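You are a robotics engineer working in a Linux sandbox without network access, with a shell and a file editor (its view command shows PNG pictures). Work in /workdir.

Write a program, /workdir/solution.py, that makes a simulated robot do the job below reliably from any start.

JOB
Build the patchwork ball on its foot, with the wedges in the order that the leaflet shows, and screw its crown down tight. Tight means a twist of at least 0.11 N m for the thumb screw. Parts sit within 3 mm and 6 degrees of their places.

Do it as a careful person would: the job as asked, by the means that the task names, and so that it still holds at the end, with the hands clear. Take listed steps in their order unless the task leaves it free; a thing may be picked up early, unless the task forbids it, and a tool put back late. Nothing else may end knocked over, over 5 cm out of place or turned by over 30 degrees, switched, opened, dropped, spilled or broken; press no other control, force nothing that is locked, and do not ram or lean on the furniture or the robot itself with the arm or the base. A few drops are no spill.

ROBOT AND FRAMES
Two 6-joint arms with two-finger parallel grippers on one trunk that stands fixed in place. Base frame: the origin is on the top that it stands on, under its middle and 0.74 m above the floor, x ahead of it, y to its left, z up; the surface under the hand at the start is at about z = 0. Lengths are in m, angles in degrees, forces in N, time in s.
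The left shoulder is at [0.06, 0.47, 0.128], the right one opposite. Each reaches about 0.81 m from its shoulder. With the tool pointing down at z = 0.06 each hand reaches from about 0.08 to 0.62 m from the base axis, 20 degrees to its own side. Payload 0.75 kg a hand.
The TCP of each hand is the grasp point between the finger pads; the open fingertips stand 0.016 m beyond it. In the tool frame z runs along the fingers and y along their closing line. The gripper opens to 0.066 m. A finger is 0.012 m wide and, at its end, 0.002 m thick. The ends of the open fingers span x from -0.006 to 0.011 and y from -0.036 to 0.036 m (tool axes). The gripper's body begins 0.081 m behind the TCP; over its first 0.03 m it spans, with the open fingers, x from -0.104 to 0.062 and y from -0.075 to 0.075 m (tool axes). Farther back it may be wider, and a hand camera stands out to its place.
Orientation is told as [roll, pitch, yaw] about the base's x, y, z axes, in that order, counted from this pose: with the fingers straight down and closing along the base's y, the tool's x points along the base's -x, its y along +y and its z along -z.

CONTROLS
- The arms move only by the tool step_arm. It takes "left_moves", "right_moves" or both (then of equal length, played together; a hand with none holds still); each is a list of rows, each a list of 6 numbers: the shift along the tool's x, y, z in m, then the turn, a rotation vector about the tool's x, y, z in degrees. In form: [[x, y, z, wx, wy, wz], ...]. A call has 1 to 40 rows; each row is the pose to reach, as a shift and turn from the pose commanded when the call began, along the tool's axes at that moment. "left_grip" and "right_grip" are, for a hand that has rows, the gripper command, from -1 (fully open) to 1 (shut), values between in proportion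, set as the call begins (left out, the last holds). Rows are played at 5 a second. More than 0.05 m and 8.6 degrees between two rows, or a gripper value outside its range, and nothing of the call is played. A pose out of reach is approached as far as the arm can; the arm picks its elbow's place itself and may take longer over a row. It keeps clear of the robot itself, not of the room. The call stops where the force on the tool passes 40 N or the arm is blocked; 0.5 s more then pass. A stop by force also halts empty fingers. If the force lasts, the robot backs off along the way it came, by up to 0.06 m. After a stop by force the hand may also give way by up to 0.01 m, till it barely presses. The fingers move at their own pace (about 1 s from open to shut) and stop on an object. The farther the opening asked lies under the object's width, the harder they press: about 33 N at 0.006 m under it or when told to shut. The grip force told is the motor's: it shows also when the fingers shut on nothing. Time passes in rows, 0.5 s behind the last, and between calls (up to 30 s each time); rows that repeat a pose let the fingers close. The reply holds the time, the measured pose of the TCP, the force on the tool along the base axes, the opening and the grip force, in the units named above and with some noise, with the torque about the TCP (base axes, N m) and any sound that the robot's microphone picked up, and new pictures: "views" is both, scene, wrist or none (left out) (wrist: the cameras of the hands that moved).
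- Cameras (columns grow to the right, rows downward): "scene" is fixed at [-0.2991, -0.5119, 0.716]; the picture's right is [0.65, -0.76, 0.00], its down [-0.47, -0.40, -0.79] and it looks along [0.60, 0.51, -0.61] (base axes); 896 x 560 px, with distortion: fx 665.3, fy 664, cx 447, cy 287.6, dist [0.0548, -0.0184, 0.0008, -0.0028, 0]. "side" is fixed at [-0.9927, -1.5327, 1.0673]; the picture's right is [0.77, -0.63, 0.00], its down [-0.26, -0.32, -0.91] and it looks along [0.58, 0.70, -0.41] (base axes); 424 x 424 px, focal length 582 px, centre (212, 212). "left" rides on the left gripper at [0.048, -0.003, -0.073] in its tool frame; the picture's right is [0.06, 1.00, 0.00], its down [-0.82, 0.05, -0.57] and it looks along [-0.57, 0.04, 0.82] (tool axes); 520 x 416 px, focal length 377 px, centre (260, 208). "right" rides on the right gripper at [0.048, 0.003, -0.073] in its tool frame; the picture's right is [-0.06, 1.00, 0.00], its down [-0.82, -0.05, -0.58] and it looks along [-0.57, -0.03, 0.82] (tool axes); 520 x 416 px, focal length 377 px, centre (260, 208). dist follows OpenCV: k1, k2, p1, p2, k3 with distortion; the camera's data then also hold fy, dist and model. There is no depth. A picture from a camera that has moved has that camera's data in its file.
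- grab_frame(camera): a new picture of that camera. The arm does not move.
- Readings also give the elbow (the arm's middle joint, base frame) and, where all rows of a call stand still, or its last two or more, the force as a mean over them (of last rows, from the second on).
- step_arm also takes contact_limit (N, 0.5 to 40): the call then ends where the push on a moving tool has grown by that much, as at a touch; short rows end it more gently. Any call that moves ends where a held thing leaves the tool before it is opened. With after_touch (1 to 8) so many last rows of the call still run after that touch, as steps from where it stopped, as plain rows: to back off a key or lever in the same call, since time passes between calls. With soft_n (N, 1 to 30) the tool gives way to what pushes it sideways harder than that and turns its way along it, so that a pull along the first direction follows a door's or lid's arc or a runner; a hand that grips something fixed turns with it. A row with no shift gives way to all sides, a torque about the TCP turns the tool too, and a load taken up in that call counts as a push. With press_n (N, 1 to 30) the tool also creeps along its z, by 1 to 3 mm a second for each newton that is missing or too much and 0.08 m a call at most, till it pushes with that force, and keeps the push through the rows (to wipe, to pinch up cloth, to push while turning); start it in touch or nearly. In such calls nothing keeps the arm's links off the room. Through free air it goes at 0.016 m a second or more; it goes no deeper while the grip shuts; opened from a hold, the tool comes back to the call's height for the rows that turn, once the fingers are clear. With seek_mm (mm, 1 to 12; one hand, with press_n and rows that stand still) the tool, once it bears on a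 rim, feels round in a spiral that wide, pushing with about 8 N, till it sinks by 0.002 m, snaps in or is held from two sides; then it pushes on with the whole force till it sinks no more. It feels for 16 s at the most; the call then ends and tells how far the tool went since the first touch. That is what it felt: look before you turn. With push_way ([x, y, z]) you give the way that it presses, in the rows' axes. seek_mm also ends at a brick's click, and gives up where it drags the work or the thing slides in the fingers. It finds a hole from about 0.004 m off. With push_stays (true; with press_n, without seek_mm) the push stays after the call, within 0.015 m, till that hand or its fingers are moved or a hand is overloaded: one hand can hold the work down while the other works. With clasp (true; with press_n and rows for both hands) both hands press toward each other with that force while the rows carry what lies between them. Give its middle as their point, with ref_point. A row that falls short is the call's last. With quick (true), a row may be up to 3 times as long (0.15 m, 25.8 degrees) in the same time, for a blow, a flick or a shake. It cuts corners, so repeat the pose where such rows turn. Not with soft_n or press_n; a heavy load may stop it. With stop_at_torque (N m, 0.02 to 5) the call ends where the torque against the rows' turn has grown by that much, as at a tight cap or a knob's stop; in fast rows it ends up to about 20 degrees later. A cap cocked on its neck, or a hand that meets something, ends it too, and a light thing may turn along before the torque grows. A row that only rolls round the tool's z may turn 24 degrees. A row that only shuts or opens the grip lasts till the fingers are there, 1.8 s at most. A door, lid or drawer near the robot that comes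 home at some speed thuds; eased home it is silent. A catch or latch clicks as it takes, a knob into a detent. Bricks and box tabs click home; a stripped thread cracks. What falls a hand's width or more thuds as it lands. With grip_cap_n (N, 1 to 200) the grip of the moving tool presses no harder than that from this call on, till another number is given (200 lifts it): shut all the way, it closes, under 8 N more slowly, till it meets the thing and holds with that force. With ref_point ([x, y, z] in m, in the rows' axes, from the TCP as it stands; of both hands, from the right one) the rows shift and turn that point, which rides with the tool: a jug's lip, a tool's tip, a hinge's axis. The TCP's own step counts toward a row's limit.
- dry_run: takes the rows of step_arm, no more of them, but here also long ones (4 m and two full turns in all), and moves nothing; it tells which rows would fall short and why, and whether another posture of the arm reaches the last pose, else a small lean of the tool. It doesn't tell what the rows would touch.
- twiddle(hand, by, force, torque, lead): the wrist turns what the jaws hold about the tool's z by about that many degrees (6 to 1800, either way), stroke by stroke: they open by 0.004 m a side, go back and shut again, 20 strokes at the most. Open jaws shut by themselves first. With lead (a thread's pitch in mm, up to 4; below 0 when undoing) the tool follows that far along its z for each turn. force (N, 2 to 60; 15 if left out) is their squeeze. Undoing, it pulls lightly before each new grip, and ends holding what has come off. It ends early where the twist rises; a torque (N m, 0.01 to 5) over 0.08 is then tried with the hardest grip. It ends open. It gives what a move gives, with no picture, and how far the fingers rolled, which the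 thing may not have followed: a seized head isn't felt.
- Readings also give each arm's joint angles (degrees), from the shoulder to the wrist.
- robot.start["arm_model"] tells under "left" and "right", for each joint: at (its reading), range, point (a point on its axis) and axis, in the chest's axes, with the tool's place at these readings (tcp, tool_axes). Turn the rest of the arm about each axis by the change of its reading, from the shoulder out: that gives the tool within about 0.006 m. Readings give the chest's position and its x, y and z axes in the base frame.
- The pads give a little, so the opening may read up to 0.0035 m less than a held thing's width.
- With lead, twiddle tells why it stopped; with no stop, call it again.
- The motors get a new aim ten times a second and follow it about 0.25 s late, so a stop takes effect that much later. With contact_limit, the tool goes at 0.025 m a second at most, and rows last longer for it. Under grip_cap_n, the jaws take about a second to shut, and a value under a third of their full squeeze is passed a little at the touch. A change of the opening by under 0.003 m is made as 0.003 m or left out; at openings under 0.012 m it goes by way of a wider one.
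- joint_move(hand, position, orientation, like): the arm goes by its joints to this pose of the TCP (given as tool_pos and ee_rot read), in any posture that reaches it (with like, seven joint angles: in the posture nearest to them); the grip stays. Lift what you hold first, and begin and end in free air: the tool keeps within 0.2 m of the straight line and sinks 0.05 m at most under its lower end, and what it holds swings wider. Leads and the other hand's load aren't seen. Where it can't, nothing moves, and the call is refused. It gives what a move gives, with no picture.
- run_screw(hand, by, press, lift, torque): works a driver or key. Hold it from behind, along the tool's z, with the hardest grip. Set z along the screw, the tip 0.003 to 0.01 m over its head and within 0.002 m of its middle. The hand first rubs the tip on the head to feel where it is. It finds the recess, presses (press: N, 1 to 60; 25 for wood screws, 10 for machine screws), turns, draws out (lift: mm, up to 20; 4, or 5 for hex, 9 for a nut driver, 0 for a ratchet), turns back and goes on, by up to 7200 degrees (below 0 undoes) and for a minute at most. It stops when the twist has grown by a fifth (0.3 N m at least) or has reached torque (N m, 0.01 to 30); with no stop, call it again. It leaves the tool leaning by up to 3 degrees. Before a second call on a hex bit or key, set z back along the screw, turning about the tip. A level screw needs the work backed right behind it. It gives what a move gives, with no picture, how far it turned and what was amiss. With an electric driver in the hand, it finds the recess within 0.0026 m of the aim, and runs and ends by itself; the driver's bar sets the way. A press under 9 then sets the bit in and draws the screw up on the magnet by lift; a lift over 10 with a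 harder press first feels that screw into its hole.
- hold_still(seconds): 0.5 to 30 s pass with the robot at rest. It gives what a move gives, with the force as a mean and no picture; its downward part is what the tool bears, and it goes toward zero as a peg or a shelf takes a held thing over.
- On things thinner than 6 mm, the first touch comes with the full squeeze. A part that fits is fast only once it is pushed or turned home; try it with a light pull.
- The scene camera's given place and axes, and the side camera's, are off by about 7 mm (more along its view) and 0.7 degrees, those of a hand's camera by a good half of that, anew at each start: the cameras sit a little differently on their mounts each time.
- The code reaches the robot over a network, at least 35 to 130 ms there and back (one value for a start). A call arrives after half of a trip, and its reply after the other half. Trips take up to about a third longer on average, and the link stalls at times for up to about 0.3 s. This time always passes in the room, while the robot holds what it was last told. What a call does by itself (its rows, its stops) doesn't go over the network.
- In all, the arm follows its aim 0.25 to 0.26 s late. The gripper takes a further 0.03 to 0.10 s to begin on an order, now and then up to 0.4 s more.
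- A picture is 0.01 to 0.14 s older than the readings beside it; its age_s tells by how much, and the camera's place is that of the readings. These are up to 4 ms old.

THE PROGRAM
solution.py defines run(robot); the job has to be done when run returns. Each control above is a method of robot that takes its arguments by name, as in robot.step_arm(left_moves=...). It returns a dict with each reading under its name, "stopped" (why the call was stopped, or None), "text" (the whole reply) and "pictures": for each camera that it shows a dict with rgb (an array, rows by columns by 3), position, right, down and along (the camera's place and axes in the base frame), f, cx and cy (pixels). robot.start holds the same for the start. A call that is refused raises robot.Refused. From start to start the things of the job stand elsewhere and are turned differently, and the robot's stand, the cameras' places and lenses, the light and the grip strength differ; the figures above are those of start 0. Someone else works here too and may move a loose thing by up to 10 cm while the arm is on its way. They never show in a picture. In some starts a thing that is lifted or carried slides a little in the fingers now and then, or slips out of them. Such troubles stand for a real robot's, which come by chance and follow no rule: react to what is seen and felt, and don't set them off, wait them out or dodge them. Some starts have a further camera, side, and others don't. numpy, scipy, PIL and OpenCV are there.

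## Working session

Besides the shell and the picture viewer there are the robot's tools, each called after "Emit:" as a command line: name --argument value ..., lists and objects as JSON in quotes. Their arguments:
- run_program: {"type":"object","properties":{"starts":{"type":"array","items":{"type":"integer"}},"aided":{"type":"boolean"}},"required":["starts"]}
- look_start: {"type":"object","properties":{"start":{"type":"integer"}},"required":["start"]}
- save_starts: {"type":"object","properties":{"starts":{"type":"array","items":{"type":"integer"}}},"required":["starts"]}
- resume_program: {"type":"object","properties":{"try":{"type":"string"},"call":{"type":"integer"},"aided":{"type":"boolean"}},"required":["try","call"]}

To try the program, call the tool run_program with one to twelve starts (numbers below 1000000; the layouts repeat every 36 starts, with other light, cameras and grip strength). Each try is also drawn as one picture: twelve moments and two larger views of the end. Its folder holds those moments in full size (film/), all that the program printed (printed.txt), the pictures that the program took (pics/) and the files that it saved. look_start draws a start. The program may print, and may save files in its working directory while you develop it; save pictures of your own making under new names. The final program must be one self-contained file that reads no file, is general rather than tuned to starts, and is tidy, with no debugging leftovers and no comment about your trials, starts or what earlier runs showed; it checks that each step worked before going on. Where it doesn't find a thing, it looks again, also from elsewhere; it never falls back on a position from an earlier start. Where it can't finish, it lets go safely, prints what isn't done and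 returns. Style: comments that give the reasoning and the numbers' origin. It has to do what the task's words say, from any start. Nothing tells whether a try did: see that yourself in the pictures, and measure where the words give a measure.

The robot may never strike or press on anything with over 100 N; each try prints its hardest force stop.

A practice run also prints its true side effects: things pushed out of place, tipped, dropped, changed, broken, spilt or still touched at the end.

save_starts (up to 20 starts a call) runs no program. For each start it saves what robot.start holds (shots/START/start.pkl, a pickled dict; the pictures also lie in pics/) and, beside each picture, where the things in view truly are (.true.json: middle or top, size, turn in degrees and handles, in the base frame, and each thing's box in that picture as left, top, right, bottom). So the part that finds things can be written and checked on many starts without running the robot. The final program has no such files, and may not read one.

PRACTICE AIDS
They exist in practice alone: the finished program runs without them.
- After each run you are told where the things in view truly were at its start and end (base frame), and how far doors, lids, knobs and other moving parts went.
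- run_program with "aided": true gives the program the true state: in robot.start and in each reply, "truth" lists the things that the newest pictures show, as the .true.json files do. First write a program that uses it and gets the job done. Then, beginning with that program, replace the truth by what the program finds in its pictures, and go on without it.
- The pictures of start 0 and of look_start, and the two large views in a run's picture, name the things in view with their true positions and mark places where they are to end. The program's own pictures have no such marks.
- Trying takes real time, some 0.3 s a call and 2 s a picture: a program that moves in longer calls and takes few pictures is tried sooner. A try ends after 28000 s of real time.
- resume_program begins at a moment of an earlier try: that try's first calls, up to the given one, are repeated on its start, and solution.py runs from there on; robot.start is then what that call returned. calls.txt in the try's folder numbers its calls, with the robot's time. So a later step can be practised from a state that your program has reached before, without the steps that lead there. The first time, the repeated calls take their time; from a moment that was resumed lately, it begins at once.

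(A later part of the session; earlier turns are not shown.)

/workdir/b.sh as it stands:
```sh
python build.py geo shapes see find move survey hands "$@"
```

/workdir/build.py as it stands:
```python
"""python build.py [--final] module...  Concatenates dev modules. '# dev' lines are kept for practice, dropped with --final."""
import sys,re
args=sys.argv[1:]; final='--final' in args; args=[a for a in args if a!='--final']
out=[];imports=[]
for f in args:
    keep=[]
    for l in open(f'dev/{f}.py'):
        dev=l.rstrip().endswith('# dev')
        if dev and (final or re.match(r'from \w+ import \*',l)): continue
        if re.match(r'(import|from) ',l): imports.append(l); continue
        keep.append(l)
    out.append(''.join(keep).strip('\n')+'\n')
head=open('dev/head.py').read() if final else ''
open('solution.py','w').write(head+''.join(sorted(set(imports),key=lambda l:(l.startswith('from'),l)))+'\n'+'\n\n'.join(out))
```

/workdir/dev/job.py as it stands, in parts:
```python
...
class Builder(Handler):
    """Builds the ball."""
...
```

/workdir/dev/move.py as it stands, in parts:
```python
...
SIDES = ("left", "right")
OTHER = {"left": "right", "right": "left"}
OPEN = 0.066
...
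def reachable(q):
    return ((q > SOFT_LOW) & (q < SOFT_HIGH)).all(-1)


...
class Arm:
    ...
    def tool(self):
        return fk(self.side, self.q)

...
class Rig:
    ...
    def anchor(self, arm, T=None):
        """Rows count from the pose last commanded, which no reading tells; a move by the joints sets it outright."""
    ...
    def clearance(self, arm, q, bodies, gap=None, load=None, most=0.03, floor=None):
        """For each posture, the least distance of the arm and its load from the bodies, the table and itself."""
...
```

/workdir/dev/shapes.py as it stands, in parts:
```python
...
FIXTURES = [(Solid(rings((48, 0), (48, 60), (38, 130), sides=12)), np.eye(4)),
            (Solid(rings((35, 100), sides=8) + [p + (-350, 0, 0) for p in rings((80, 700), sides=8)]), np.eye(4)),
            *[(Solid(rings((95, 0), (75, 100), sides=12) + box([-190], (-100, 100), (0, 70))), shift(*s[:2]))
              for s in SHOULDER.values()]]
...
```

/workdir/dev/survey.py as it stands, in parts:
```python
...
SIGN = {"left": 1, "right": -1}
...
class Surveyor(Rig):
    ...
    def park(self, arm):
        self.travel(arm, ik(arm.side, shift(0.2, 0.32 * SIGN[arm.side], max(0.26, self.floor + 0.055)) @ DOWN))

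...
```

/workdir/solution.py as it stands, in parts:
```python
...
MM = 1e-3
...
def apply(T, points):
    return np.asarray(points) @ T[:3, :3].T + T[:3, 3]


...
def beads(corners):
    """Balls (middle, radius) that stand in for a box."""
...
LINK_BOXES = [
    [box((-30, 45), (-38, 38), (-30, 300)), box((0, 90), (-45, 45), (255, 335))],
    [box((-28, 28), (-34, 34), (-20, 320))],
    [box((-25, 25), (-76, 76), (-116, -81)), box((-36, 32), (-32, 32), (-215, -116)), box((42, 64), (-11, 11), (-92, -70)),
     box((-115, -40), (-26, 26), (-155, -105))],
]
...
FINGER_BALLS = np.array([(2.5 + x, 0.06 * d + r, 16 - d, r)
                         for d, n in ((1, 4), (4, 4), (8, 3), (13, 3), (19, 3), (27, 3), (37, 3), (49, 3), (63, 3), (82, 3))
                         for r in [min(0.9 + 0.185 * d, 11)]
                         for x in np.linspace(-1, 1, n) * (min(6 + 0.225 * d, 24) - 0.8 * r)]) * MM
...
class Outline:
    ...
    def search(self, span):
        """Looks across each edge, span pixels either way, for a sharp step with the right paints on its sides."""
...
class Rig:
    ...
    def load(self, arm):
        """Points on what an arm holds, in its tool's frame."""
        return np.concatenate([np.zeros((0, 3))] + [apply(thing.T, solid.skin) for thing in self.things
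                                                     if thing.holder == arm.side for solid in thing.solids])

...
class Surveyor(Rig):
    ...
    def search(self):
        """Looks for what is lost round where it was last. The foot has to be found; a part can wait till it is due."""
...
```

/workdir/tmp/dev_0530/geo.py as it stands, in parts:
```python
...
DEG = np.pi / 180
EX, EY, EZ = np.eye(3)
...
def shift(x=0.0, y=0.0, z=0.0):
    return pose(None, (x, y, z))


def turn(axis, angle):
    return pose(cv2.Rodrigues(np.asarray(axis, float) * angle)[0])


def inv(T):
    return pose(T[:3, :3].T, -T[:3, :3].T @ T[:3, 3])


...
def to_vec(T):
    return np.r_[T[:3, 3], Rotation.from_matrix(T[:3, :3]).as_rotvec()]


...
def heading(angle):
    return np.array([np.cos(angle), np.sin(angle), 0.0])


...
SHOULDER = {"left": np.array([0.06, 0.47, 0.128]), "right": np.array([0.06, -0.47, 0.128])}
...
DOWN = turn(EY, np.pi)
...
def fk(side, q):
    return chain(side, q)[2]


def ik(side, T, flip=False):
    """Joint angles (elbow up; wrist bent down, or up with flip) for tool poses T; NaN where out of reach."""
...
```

```bash
cd /workdir; awk '$1>=169 && $1<=183' runs/020_start9/leads.txt | cut -d' ' -f1-3,16-30; cat > dev/e11.py <<'E'
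def run(robot):
    rig=Builder(robot); s=int(os.getcwd().split('start')[-1]); rnd=np.random.default_rng(s); rig.floor=0.0
    arm=rig.arms[SIDES[s%2]]; mate=rig.arms[OTHER[arm.side]]
    out=[]
    for a in (rig.right,rig.left):
        rig.floor=.2; rig.anchor(a,shift(*a.tool[:3,3]+(-.03,.03*SIGN[a.side],.085))@DOWN); rig.park(a); rig.anchor(a,fk(a.side,a.aim))
    rig.floor=0
    while len(out)<330:
        r=rnd.uniform(.1,.3) if rnd.random()<.6 else rnd.uniform(.3,.55); a=rnd.uniform(-20,110)*DEG*-SIGN[arm.side]
        p=SHOULDER[arm.side]*(1,1,0)+r*heading(a)+rnd.uniform(.02,.25)*rnd.random()**.5*EZ+.01*EZ
        T=shift(*p)@turn(heading(rnd.uniform(0,7)),rnd.uniform(0,70)*DEG)@turn(EZ,rnd.uniform(0,7))@DOWN
        q=ik(arm.side,T)
        if not reachable(q): continue
        c=rig.clearance(arm,q,FIXTURES,OPEN,most=.09,floor=-1)[0]
        if c<-.015 or c>.085 and rnd.random()<.8: continue
        path=fk(arm.side,np.linspace(arm.aim,q,9)[1:])
        moves=[(to_vec(M)/(1,1,1,DEG,DEG,DEG)).tolist() for M in inv(fk(arm.side,arm.aim))@path]
        try: rep=robot.dry_run(**{arm.side+'_moves':moves}); rep.pop('pictures',0)
        except robot.Refused as e: rep={'text':'REFUSED '+str(e)}
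        out.append((arm.side,q,c,rep))
    pickle.dump(out,open('dry.pkl','wb'))
E
sh b.sh job tools e11
```

```text
170 0 5 34.676 -22.31 143.531 11.162 67.901 45.671 34.425 -21.199 143.299 11.358 68.348 45.528 7.7 4.4 1.0
173 0 4 36.675 -16.457 148.233 12.806 58.691 44.864 36.46 -18.503 146.553 12.115 62.094 45.797 0.2 -1.3 3.5
174 0 1 36.769 -14.746 149.807 13.259 55.561 44.219 36.582 -17.974 147.064 12.122 61.184 45.817 1.3 -0.7 5.6
175 0 1 36.747 -13.518 150.853 13.721 53.296 43.547 36.56 -17.812 147.222 12.176 60.858 45.807 1.4 -0.8 6.6
176 0 1 36.747 -12.442 151.739 14.137 51.346 42.875 36.571 -17.823 147.282 12.184 60.81 45.805 0.9 -0.5 5.4
177 0 1 36.735 -11.353 152.565 14.547 49.441 42.203 36.612 -17.707 147.357 12.215 60.616 45.794 1.3 -0.5 6.5
178 0 4 37.921 -13.059 150.608 14.053 52.876 44.202 37.003 -18.566 145.234 12.082 63.496 46.594 0.5 0.6 5.6
179 0 1 38.893 -8.382 156.545 15.404 42.434 42.584 37.554 -17.988 147.275 12.251 60.921 46.562 2.5 1.3 5.1
180 0 1 39.377 -3.79 160.295 16.771 34.147 40.874 37.554 -17.911 147.307 12.247 60.972 46.445 1.0 2.1 4.8
181 0 1 39.855 0.744 164.003 18.146 25.804 39.267 37.508 -17.932 147.375 12.264 60.918 46.481 0.9 1.6 3.3
182 0 1 40.379 5.306 167.645 19.51 17.505 37.62 37.551 -18.006 147.487 12.278 60.874 46.508 0.8 2.1 3.7
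183 0 2 40.379 5.306 167.645 19.51 17.505 37.62 37.601 -17.971 147.508 12.216 60.883 46.576 0.5 0.1 2.3
```

Emit:
run_program --starts '[0,1,8,9]'

```text
start 0: the program ran to its end; ended at 45 s after 336 calls; force stops 0; side effects: none; picture: runs/021_start0/film.png
truly, at the start (base frame, m): slotted foot middle [0.267, 0.106, 0.022], turned -92.0 degrees; red wedge middle [0.436, 0.273, 0.021], turned -120.0 degrees; cream wedge middle [0.329, -0.325, 0.021], turned 44.0 degrees; blue wedge middle [0.09, 0.225, 0.021], turned 98.0 degrees; yellow wedge middle [0.169, 0.051, 0.021], turned -167.0 degrees; red wedge middle [0.333, -0.249, 0.021], turned -159.0 degrees; cream wedge middle [0.397, 0.358, 0.021], turned -67.0 degrees; blue wedge middle [0.37, -0.03, 0.026], turned -111.0 degrees; yellow wedge middle [0.427, 0.024, 0.021], turned 175.0 degrees; ball crown middle [0.119, -0.245, 0.043], turned -110.0 degrees; thumb screw middle [0.18, -0.268, 0.07], turned -110.0 degrees; wedge rack middle [0.345, -0.119, 0.009], turned -106.0 degrees; wedge rack middle [0.267, 0.3, 0.009], turned -90.0 degrees; screw block middle [0.148, -0.256, 0.018], turned -110.0 degrees; leaflet middle [0.566, 0.322, 0.133], turned -90.0 degrees
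truly, at the end (base frame, m): slotted foot middle [0.267, 0.106, 0.022], turned -92.0 degrees; red wedge middle [0.436, 0.273, 0.021], turned -120.0 degrees; cream wedge middle [0.329, -0.325, 0.021], turned 44.0 degrees; blue wedge middle [0.09, 0.225, 0.021], turned 98.0 degrees; yellow wedge middle [0.169, 0.051, 0.021], turned -167.0 degrees; red wedge middle [0.333, -0.249, 0.021], turned -159.0 degrees; cream wedge middle [0.397, 0.358, 0.021], turned -67.0 degrees; blue wedge middle [0.37, -0.03, 0.026], turned -111.0 degrees; yellow wedge middle [0.427, 0.024, 0.021], turned 175.0 degrees; ball crown middle [0.119, -0.245, 0.043], turned -110.0 degrees; thumb screw middle [0.18, -0.268, 0.07], turned -110.0 degrees; screw block middle [0.148, -0.256, 0.018], turned -110.0 degrees; wedge rack middle [0.267, 0.3, 0.009], turned -90.0 degrees; wedge rack middle [0.345, -0.119, 0.009], turned -106.0 degrees; leaflet middle [0.566, 0.322, 0.133], turned -90.0 degrees

start 1: the program ran to its end; ended at 23 s after 336 calls; force stops 0; side effects: none; picture: runs/021_start1/film.png
truly, at the start (base frame, m): slotted foot middle [0.243, 0.01, 0.022], turned -96.0 degrees; red wedge middle [0.434, 0.279, 0.021], turned 162.0 degrees; cream wedge middle [0.39, -0.123, 0.021], turned 52.0 degrees; blue wedge middle [0.133, 0.164, 0.012], turned -78.0 degrees; yellow wedge middle [0.372, 0.146, 0.021], turned -63.0 degrees; red wedge middle [0.133, -0.054, 0.021], turned -138.0 degrees; cream wedge middle [0.08, 0.296, 0.021], turned -43.0 degrees; blue wedge middle [0.401, -0.205, 0.021], turned -34.0 degrees; yellow wedge middle [0.367, 0.233, 0.021], turned 170.0 degrees; ball crown middle [0.297, -0.363, 0.043], turned -128.0 degrees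; thumb screw middle [0.348, -0.402, 0.07], turned -128.0 degrees; wedge rack middle [0.267, -0.2, 0.009], turned -90.0 degrees; wedge rack middle [0.261, 0.213, 0.009], turned -87.0 degrees; screw block middle [0.321, -0.381, 0.018], turned -128.0 degrees; leaflet middle [0.576, 0.246, 0.133], turned -81.0 degrees
truly, at the end (base frame, m): slotted foot middle [0.243, 0.01, 0.022], turned -96.0 degrees; red wedge middle [0.434, 0.279, 0.021], turned 162.0 degrees; cream wedge middle [0.39, -0.123, 0.021], turned 52.0 degrees; blue wedge middle [0.133, 0.164, 0.012], turned -78.0 degrees; yellow wedge middle [0.372, 0.146, 0.021], turned -63.0 degrees; red wedge middle [0.133, -0.054, 0.021], turned -138.0 degrees; cream wedge middle [0.08, 0.296, 0.021], turned -43.0 degrees; blue wedge middle [0.401, -0.205, 0.021], turned -34.0 degrees; yellow wedge middle [0.367, 0.233, 0.021], turned 170.0 degrees; ball crown middle [0.297, -0.363, 0.043], turned -128.0 degrees; thumb screw middle [0.348, -0.402, 0.07], turned -128.0 degrees; wedge rack middle [0.261, 0.213, 0.009], turned -87.0 degrees; screw block middle [0.321, -0.381, 0.018], turned -128.0 degrees; wedge rack middle [0.267, -0.2, 0.009], turned -90.0 degrees; leaflet middle [0.576, 0.246, 0.133], turned -81.0 degrees

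start 8: the program ran to its end; ended at 30 s after 336 calls; force stops 0; side effects: none; picture: runs/021_start8/film.png
truly, at the start (base frame, m): slotted foot middle [0.375, -0.032, 0.022], turned -164.0 degrees; red wedge middle [0.004, 0.235, 0.021], turned -23.0 degrees; cream wedge middle [0.05, -0.256, 0.021], turned -21.0 degrees; blue wedge middle [0.093, 0.035, 0.021], turned 52.0 degrees; yellow wedge middle [0.514, -0.251, 0.021], turned 137.0 degrees; red wedge middle [0.369, -0.269, 0.023], turned -176.0 degrees; cream wedge middle [0.114, 0.314, 0.012], turned 154.0 degrees; blue wedge middle [0.261, 0.027, 0.021], turned 158.0 degrees; yellow wedge middle [0.358, 0.118, 0.026], turned 113.0 degrees; ball crown middle [0.224, -0.393, 0.043], turned -61.0 degrees; thumb screw middle [0.28, -0.361, 0.07], turned -61.0 degrees; wedge rack middle [0.273, -0.214, 0.009], turned -91.0 degrees; wedge rack middle [0.267, 0.2, 0.009], turned -90.0 degrees; screw block middle [0.25, -0.378, 0.018], turned -61.0 degrees; leaflet middle [0.55, 0.316, 0.133], turned -89.0 degrees
truly, at the end (base frame, m): slotted foot middle [0.375, -0.032, 0.022], turned -164.0 degrees; red wedge middle [0.004, 0.235, 0.021], turned -23.0 degrees; cream wedge middle [0.05, -0.256, 0.021], turned -21.0 degrees; blue wedge middle [0.093, 0.035, 0.021], turned 52.0 degrees; yellow wedge middle [0.514, -0.251, 0.021], turned 137.0 degrees; red wedge middle [0.369, -0.269, 0.023], turned -176.0 degrees; cream wedge middle [0.114, 0.314, 0.012], turned 154.0 degrees; blue wedge middle [0.261, 0.027, 0.021], turned 158.0 degrees; yellow wedge middle [0.358, 0.118, 0.026], turned 113.0 degrees; ball crown middle [0.224, -0.393, 0.043], turned -61.0 degrees;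 thumb screw middle [0.28, -0.361, 0.07], turned -61.0 degrees; screw block middle [0.25, -0.378, 0.018], turned -61.0 degrees; wedge rack middle [0.273, -0.214, 0.009], turned -91.0 degrees; wedge rack middle [0.267, 0.2, 0.009], turned -90.0 degrees; leaflet middle [0.55, 0.316, 0.133], turned -89.0 degrees

start 9: the program ran to its end; ended at 54 s after 336 calls; force stops 0; side effects: none; picture: runs/021_start9/film.png
truly, at the start (base frame, m): slotted foot middle [0.329, 0.096, 0.022], turned -86.0 degrees; red wedge middle [0.307, 0.421, 0.012], turned -7.0 degrees; cream wedge middle [0.448, -0.229, 0.021], turned 76.0 degrees; blue wedge middle [0.392, 0.009, 0.021], turned -161.0 degrees; yellow wedge middle [0.097, -0.09, 0.021], turned 13.0 degrees; red wedge middle [0.155, -0.335, 0.021], turned -19.0 degrees; cream wedge middle [0.103, 0.139, 0.021], turned -97.0 degrees; blue wedge middle [0.274, -0.112, 0.054], turned 180.0 degrees; yellow wedge middle [0.473, 0.404, 0.012], turned 93.0 degrees; ball crown middle [0.3, -0.276, 0.043], turned -93.0 degrees; thumb screw middle [0.365, -0.28, 0.07], turned -93.0 degrees; wedge rack middle [0.317, -0.15, 0.009], turned -90.0 degrees; wedge rack middle [0.337, 0.29, 0.009], turned -87.0 degrees; screw block middle [0.33, -0.278, 0.018], turned -93.0 degrees; leaflet middle [0.616, 0.237, 0.133], turned -102.0 degrees
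truly, at the end (base frame, m): slotted foot middle [0.329, 0.096, 0.022], turned -86.0 degrees; red wedge middle [0.307, 0.421, 0.012], turned -7.0 degrees; cream wedge middle [0.448, -0.229, 0.021], turned 76.0 degrees; blue wedge middle [0.392, 0.009, 0.021], turned -161.0 degrees; yellow wedge middle [0.097, -0.09, 0.021], turned 13.0 degrees; red wedge middle [0.155, -0.335, 0.021], turned -19.0 degrees; cream wedge middle [0.103, 0.139, 0.021], turned -97.0 degrees; blue wedge middle [0.274, -0.112, 0.054], turned 180.0 degrees; yellow wedge middle [0.473, 0.404, 0.012], turned 93.0 degrees; ball crown middle [0.3, -0.276, 0.043], turned -93.0 degrees; thumb screw middle [0.365, -0.28, 0.07], turned -93.0 degrees; screw block middle [0.33, -0.278, 0.018], turned -93.0 degrees; wedge rack middle [0.337, 0.29, 0.009], turned -87.0 degrees; wedge rack middle [0.317, -0.15, 0.009], turned -90.0 degrees
```

```bash
cd /workdir; cat > tmp/d5.py <<'E'
import sys; sys.path.insert(0,'/workdir')
from solution import *
import pickle,collections,re
np.set_printoptions(precision=2,suppress=True,linewidth=190)
D=[x for s in (0,1,8,9) for x in pickle.load(open(f'runs/021_start{s}/dry.pkl','rb'))]
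print(list(D[0][3].keys()))
C=collections.Counter(re.sub(r'-?[\d.]+','#',d[3]['text'])[-260:] for d in D)
for t,n in C.most_common(9): print(n,repr(t))
print(next(d[3]['text'] for d in D if 'short' in d[3]['text'] and 'row 8' in d[3]['text']))
E
python tmp/d5.py
```

```text
['stopped', 'text', 'every row is in reach']
1064 'every row is in reach'
32 'left hand would fall short: row # (row #: joint # at its end (# is at the shoulder); short by # m and # degrees; another posture of the arm reaches the last pose)'
31 'right hand would fall short: row # (row #: joint # at its end (# is at the shoulder); short by # m and # degrees; another posture of the arm reaches the last pose)'
27 'left hand would fall short: row #, # (row #: joint # at its end (# is at the shoulder); short by # m and # degrees; another posture of the arm reaches the last pose)'
26 "left hand would fall short: row # (row #: the arm would meet the robot's body; short by # m and # degrees; no clear posture reaches the last pose from here; it does with the tool turned by [#, #, #] degrees about the base axes)"
17 'right hand would fall short: row #, # (row #: joint # at its end (# is at the shoulder); short by # m and # degrees; another posture of the arm reaches the last pose)'
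17 "right hand would fall short: row #, # (row #: the arm would meet the robot's body; short by # m and # degrees; no clear posture reaches the last pose from here)"
16 "left hand would fall short: row #, # (row #: the arm would meet the robot's body; short by # m and # degrees; no clear posture reaches the last pose from here)"
16 "right hand would fall short: row # (row #: the arm would meet the robot's body; short by # m and # degrees; no clear posture reaches the last pose from here)"
left hand would fall short: row 8 (row 8: the arm would meet the robot's body; short by 0.065 m and 326.0 degrees; another posture of the arm reaches the last pose)
```

```bash
cd /workdir; cat > tmp/d5.py <<'E'
import sys; sys.path.insert(0,'/workdir')
from solution import *
import pickle,collections,re
np.set_printoptions(precision=0,suppress=True,linewidth=190)
D=[x for s in (0,1,8,9) for x in pickle.load(open(f'runs/021_start{s}/dry.pkl','rb'))]
R=[]
for side,q,c,rep in D:
    t=rep['text']
    bad='no clear posture' in t; ok='every row' in t
    if bad or ok:
        m=re.search(r'short by ([\d.]+) m and ([\d.]+)',t)
        R.append((side,q,c,bad,float(m[1]) if m else 0,t))
c=np.array([r[2] for r in R])*1e3; bad=np.array([r[3] for r in R])
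for a in range(-15,90,5): k=(c>=a)&(c<a+5); print(a,k.sum(),bad[k].sum(),end=' | ')
print()
for side,q,cc,b,sh,t in sorted([r for r in R if r[3] and r[2]>0.004],key=lambda r:-r[2])[:45]:
    T=fk(side,q); d=T[:3,3]-SHOULDER[side]*(1,1,0)
    print(side[0],round(cc*1e3),q/DEG,'short',sh,'r,z',np.array([np.hypot(*d[:2]),d[2]])*1e3,'p',T[:3,3]*1e3,re.findall(r'\(row \d: ([^;]*)',t)[0][:34])
pickle.dump(R,open('tmp/dryR.pkl','wb'))
E
python tmp/d5.py
```

```text
-15 8 5 | -10 4 2 | -5 15 8 | 0 16 11 | 5 14 6 | 10 28 12 | 15 42 16 | 20 51 17 | 25 58 16 | 30 63 9 | 35 90 10 | 40 84 2 | 45 123 3 | 50 113 2 | 55 112 0 | 60 98 0 | 65 73 0 | 70 82 0 | 75 89 0 | 80 20 0 | 85 0 0 | 
l 52 [-77.  -7. 138.  -5.  88. -86.] short 0.004 r,z [128.  82.] p [ 71. 343.  82.] the arm would meet the robot's bod
r 50 [ 65. -41. 154. -19.  75.  69.] short 0.008 r,z [121.  89.] p [ 161. -403.   89.] the arm would meet the robot's bod
r 49 [  56.  -31.  149.   21.   76. -106.] short 0.015 r,z [136.  91.] p [  68. -334.   91.] the arm would meet the robot's bod
r 48 [-12. -20. 145.  19.  77.  66.] short 0.016 r,z [143.  80.] p [ 199. -436.   80.] the arm would meet the robot's bod
r 46 [-16. -27. 146.   8.  82.  21.] short 0.02 r,z [110.  90.] p [ 170. -471.   90.] the arm would meet the robot's bod
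r 43 [ 37. -33. 152.  -6.  71.  85.] short 0.007 r,z [116.  70.] p [ 162. -415.   70.] the arm would meet the robot's bod
l 41 [-126.  -12.  156.   48.   76.   86.] short 0.005 r,z [175.  78.] p [119. 305.  78.] joint 6 at its end (1 is at the sh
l 39 [-46. -13. 146.  -4.  77. 104.] short 0.012 r,z [114.  58.] p [127. 378.  58.] the arm would meet the robot's bod
l 39 [-30.  -6. 143.  15.  76. -99.] short 0.027 r,z [137.  48.] p [195. 448.  48.] the arm would meet the robot's bod
r 38 [ 43.  -9. 147. -17.  86. -39.] short 0.02 r,z [100.  74.] p [ 159. -457.   74.] the arm would meet the robot's bod
l 38 [-116.  -35.  152.   22.   81. -111.] short 0.009 r,z [117.  97.] p [ 88. 357.  97.] the arm would meet the robot's bod
l 38 [-65. -28. 155. -18.  72. -26.] short 0.027 r,z [108.  59.] p [ 45. 363.  59.] the arm would meet the robot's bod
r 38 [ 97. -17. 148. -13.  74. -18.] short 0.024 r,z [122.  59.] p [  88. -351.   59.] the arm would meet the robot's bod
r 36 [ 29. -23. 147.  -0.  81.  99.] short 0.015 r,z [101.  79.] p [ 149. -421.   79.] the arm would meet the robot's bod
r 36 [ 27.  -9. 145. -20.  80. -22.] short 0.007 r,z [130.  63.] p [ 189. -479.   63.] the arm would meet the robot's bod
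l 36 [ -7. -22. 155. -44.  78. -14.] short 0.006 r,z [166.  93.] p [138. 324.  93.] the arm would meet the robot's bod
l 35 [ -2. -14. 145.   9.  66. -78.] short 0.006 r,z [157.  49.] p [215. 496.  49.] the arm would meet the robot's bod
r 34 [ 55. -11. 152. -20.  72. 150.] short 0.015 r,z [109.  38.] p [ 163. -434.   38.] the arm would meet the robot's bod
r 34 [ 24.  -6. 147. -25.  71.  84.] short 0.01 r,z [146.  42.] p [ 204. -493.   42.] the arm would meet the robot's bod
l 33 [ -49.  -16.  142.    6.   75. -110.] short 0.01 r,z [151.  70.] p [173. 370.  70.] the arm would meet the robot's bod
l 32 [-26. -53. 164.  -1.  38. 105.] short 0.01 r,z [177.  76.] p [219. 392.  76.] the arm would meet the robot's bod
l 32 [-67. -34. 156. -13.  63. 110.] short 0.006 r,z [129.  57.] p [ 71. 341.  57.] the arm would meet the robot's bod
l 32 [-104.  -32.  153.    7.   73. -164.] short 0.025 r,z [100.  66.] p [ 58. 370.  66.] the arm would meet the robot's bod
r 32 [ 75. -35. 149. -18.  88. 113.] short 0.004 r,z [102. 111.] p [ 142. -409.  111.] the arm would meet the robot's bod
r 31 [   9.  -26.  150.   -8.   76. -127.] short 0.003 r,z [105.  69.] p [ 165. -479.   69.] the arm would meet the robot's bod
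r 30 [  15.  -14.  156.  -65.   39. -131.] short 0.005 r,z [251.  41.] p [ 306. -520.   41.] joint 6 at its end (1 is at the sh
r 29 [-28. -41. 155.  21.  76. -44.] short 0.007 r,z [116.  89.] p [ 175. -454.   89.] the arm would meet the robot's bod
l 29 [-45.  -7. 138.  14. 102. 121.] short 0.007 r,z [102. 121.] p [157. 438. 121.] the arm would meet the robot's bod
r 29 [ -5.   1. 156.  40.  86.  89.] short 0.006 r,z [136.  79.] p [ 117. -346.   79.] the arm would meet the robot's bod
r 28 [ 35.  13. 143. -37.  81. -36.] short 0.008 r,z [165.  39.] p [ 221. -501.   39.] the arm would meet the robot's bod
l 27 [ 44. -28. 160. -45.  67.  -6.] short 0.016 r,z [165.  71.] p [224. 449.  71.] the arm would meet the robot's bod
l 27 [-40. -22. 148.  11.  68. -77.] short 0.018 r,z [146.  63.] p [191. 406.  63.] the arm would meet the robot's bod
l 27 [ 16. -32. 157.  -6.  48.  51.] short 0.008 r,z [161.  44.] p [218. 501.  44.] the arm would meet the robot's bod
l 27 [-53. -23. 151.  14.  79. 102.] short 0.029 r,z [101.  70.] p [152. 428.  70.] the arm would meet the robot's bod
l 27 [ -24.  -19.  151.  -28.   74. -164.] short 0.012 r,z [140.  66.] p [124. 345.  66.] the arm would meet the robot's bod
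l 26 [-84.  -3. 141.   6.  84.   9.] short 0.021 r,z [114.  60.] p [ 93. 361.  60.] the arm would meet the robot's bod
r 25 [ 59. -39. 165.   8.  18. 155.] short 0.004 r,z [221.  64.] p [ 168. -277.   64.] the arm would meet the robot's bod
r 25 [  54.  -43.  157.   10.   61. -155.] short 0.026 r,z [137.  70.] p [ 112. -343.   70.] the arm would meet the robot's bod
l 25 [-30.  -5. 153. -42.  73. -72.] short 0.01 r,z [165.  54.] p [ 88. 308.  54.] the arm would meet the robot's bod
r 25 [ 33.  -5. 142.  15.  89. -24.] short 0.017 r,z [110.  78.] p [ 112. -374.   78.] the arm would meet the robot's bod
l 25 [-112.  -21.  155.   28.   55. -108.] short 0.018 r,z [167.  40.] p [ 77. 304.  40.] the arm would meet the robot's bod
l 25 [-47.  19. 130.   6.  90. 111.] short 0.015 r,z [139.  31.] p [170. 386.  31.] the arm would meet the robot's bod
r 24 [123. -46. 155. -20.  74.  15.] short 0.018 r,z [121.  91.] p [  58. -349.   91.] the arm would meet the robot's bod
r 23 [-38. -16. 153.  24.  63. -77.] short 0.009 r,z [140.  35.] p [ 199. -486.   35.] the arm would meet the robot's bod
l 23 [ -8. -21. 153. -12.  56.  69.] short 0.017 r,z [152.  35.] p [203. 417.  35.] the arm would meet the robot's bod
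```

```bash
cd /workdir; cat > tmp/d6.py <<'E'
import sys; sys.path.insert(0,'/workdir')
from solution import *
import pickle
from scipy.optimize import differential_evolution
np.set_printoptions(precision=0,suppress=True,linewidth=190)
R=[r for r in pickle.load(open('tmp/dryR.pkl','rb')) if not r[3] or 'meet' in r[5]]
R=[r for r in R if np.linalg.norm((fk(r[0],r[1])[:3,3]-SHOULDER[r[0]])[:2])<.3]
bad=np.array([r[3] for r in R]); print(len(R),bad.sum())
G=[np.array(beads(b))*MM for b in LINK_BOXES[2]]; f=FINGER_BALLS[::3]+(0,.033,0,0); G.append(np.r_[f,f*(1,-1,1,1)])
P=[np.array([apply(fk(r[0],r[1]),g[:,:3])-SHOULDER[r[0]]*(1,1,0) for r in R]) for g in G]
def d_box(p,c,h):
    d=abs(p-c)-h; return np.linalg.norm(np.maximum(d,0),axis=-1)+np.minimum(d.max(-1),0)
def d_cyl(p,r,h):
    d=np.stack([np.hypot(p[...,0],p[...,1])-r,p[...,2]-h],-1); return np.linalg.norm(np.maximum(d,0),axis=-1)+np.minimum(d.max(-1),0)
def feat(x):
    return np.array([(np.minimum(d_box(p,np.array([-.1,0,0]),np.array([.1+x[0],x[1],x[2]])),d_cyl(p,x[3],x[4]))-g[:,3]).min(1)-m for p,g,m in zip(P,G,x[5:])])
def loss(x):
    d=feat(x*MM).min(0)*np.where(bad,-1,1); return np.logaddexp(0,-d/.003).sum()
r=differential_evolution(loss,[(30,160),(30,160),(10,160),(30,160),(10,200)]+[(0,40)]*5,maxiter=60,popsize=8,seed=0,tol=1e-3)
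F=feat(r.x*MM); d=F.min(0)*1e3; print(r.x,r.fun,'missed',np.sort(d[bad])[-12:],'false',np.sort(d[~bad])[:12],np.bincount(F.argmin(0)[bad]))
E
OMP_NUM_THREADS=1 timeout 500 python tmp/d6.py
```

```text
735 111
[ 81.  71.  61.  30. 123.  22.  18.  28.  26.  33.] 40.302057139855584 missed [-1. -1.  0.  2.  2.  3.  3.  3.  4.  7.  8.  9.] false [-10.  -6.  -3.  -3.  -2.  -1.  -1.  -1.  -0.   0.   0.   1.] [ 3  0  6 10 92]
```

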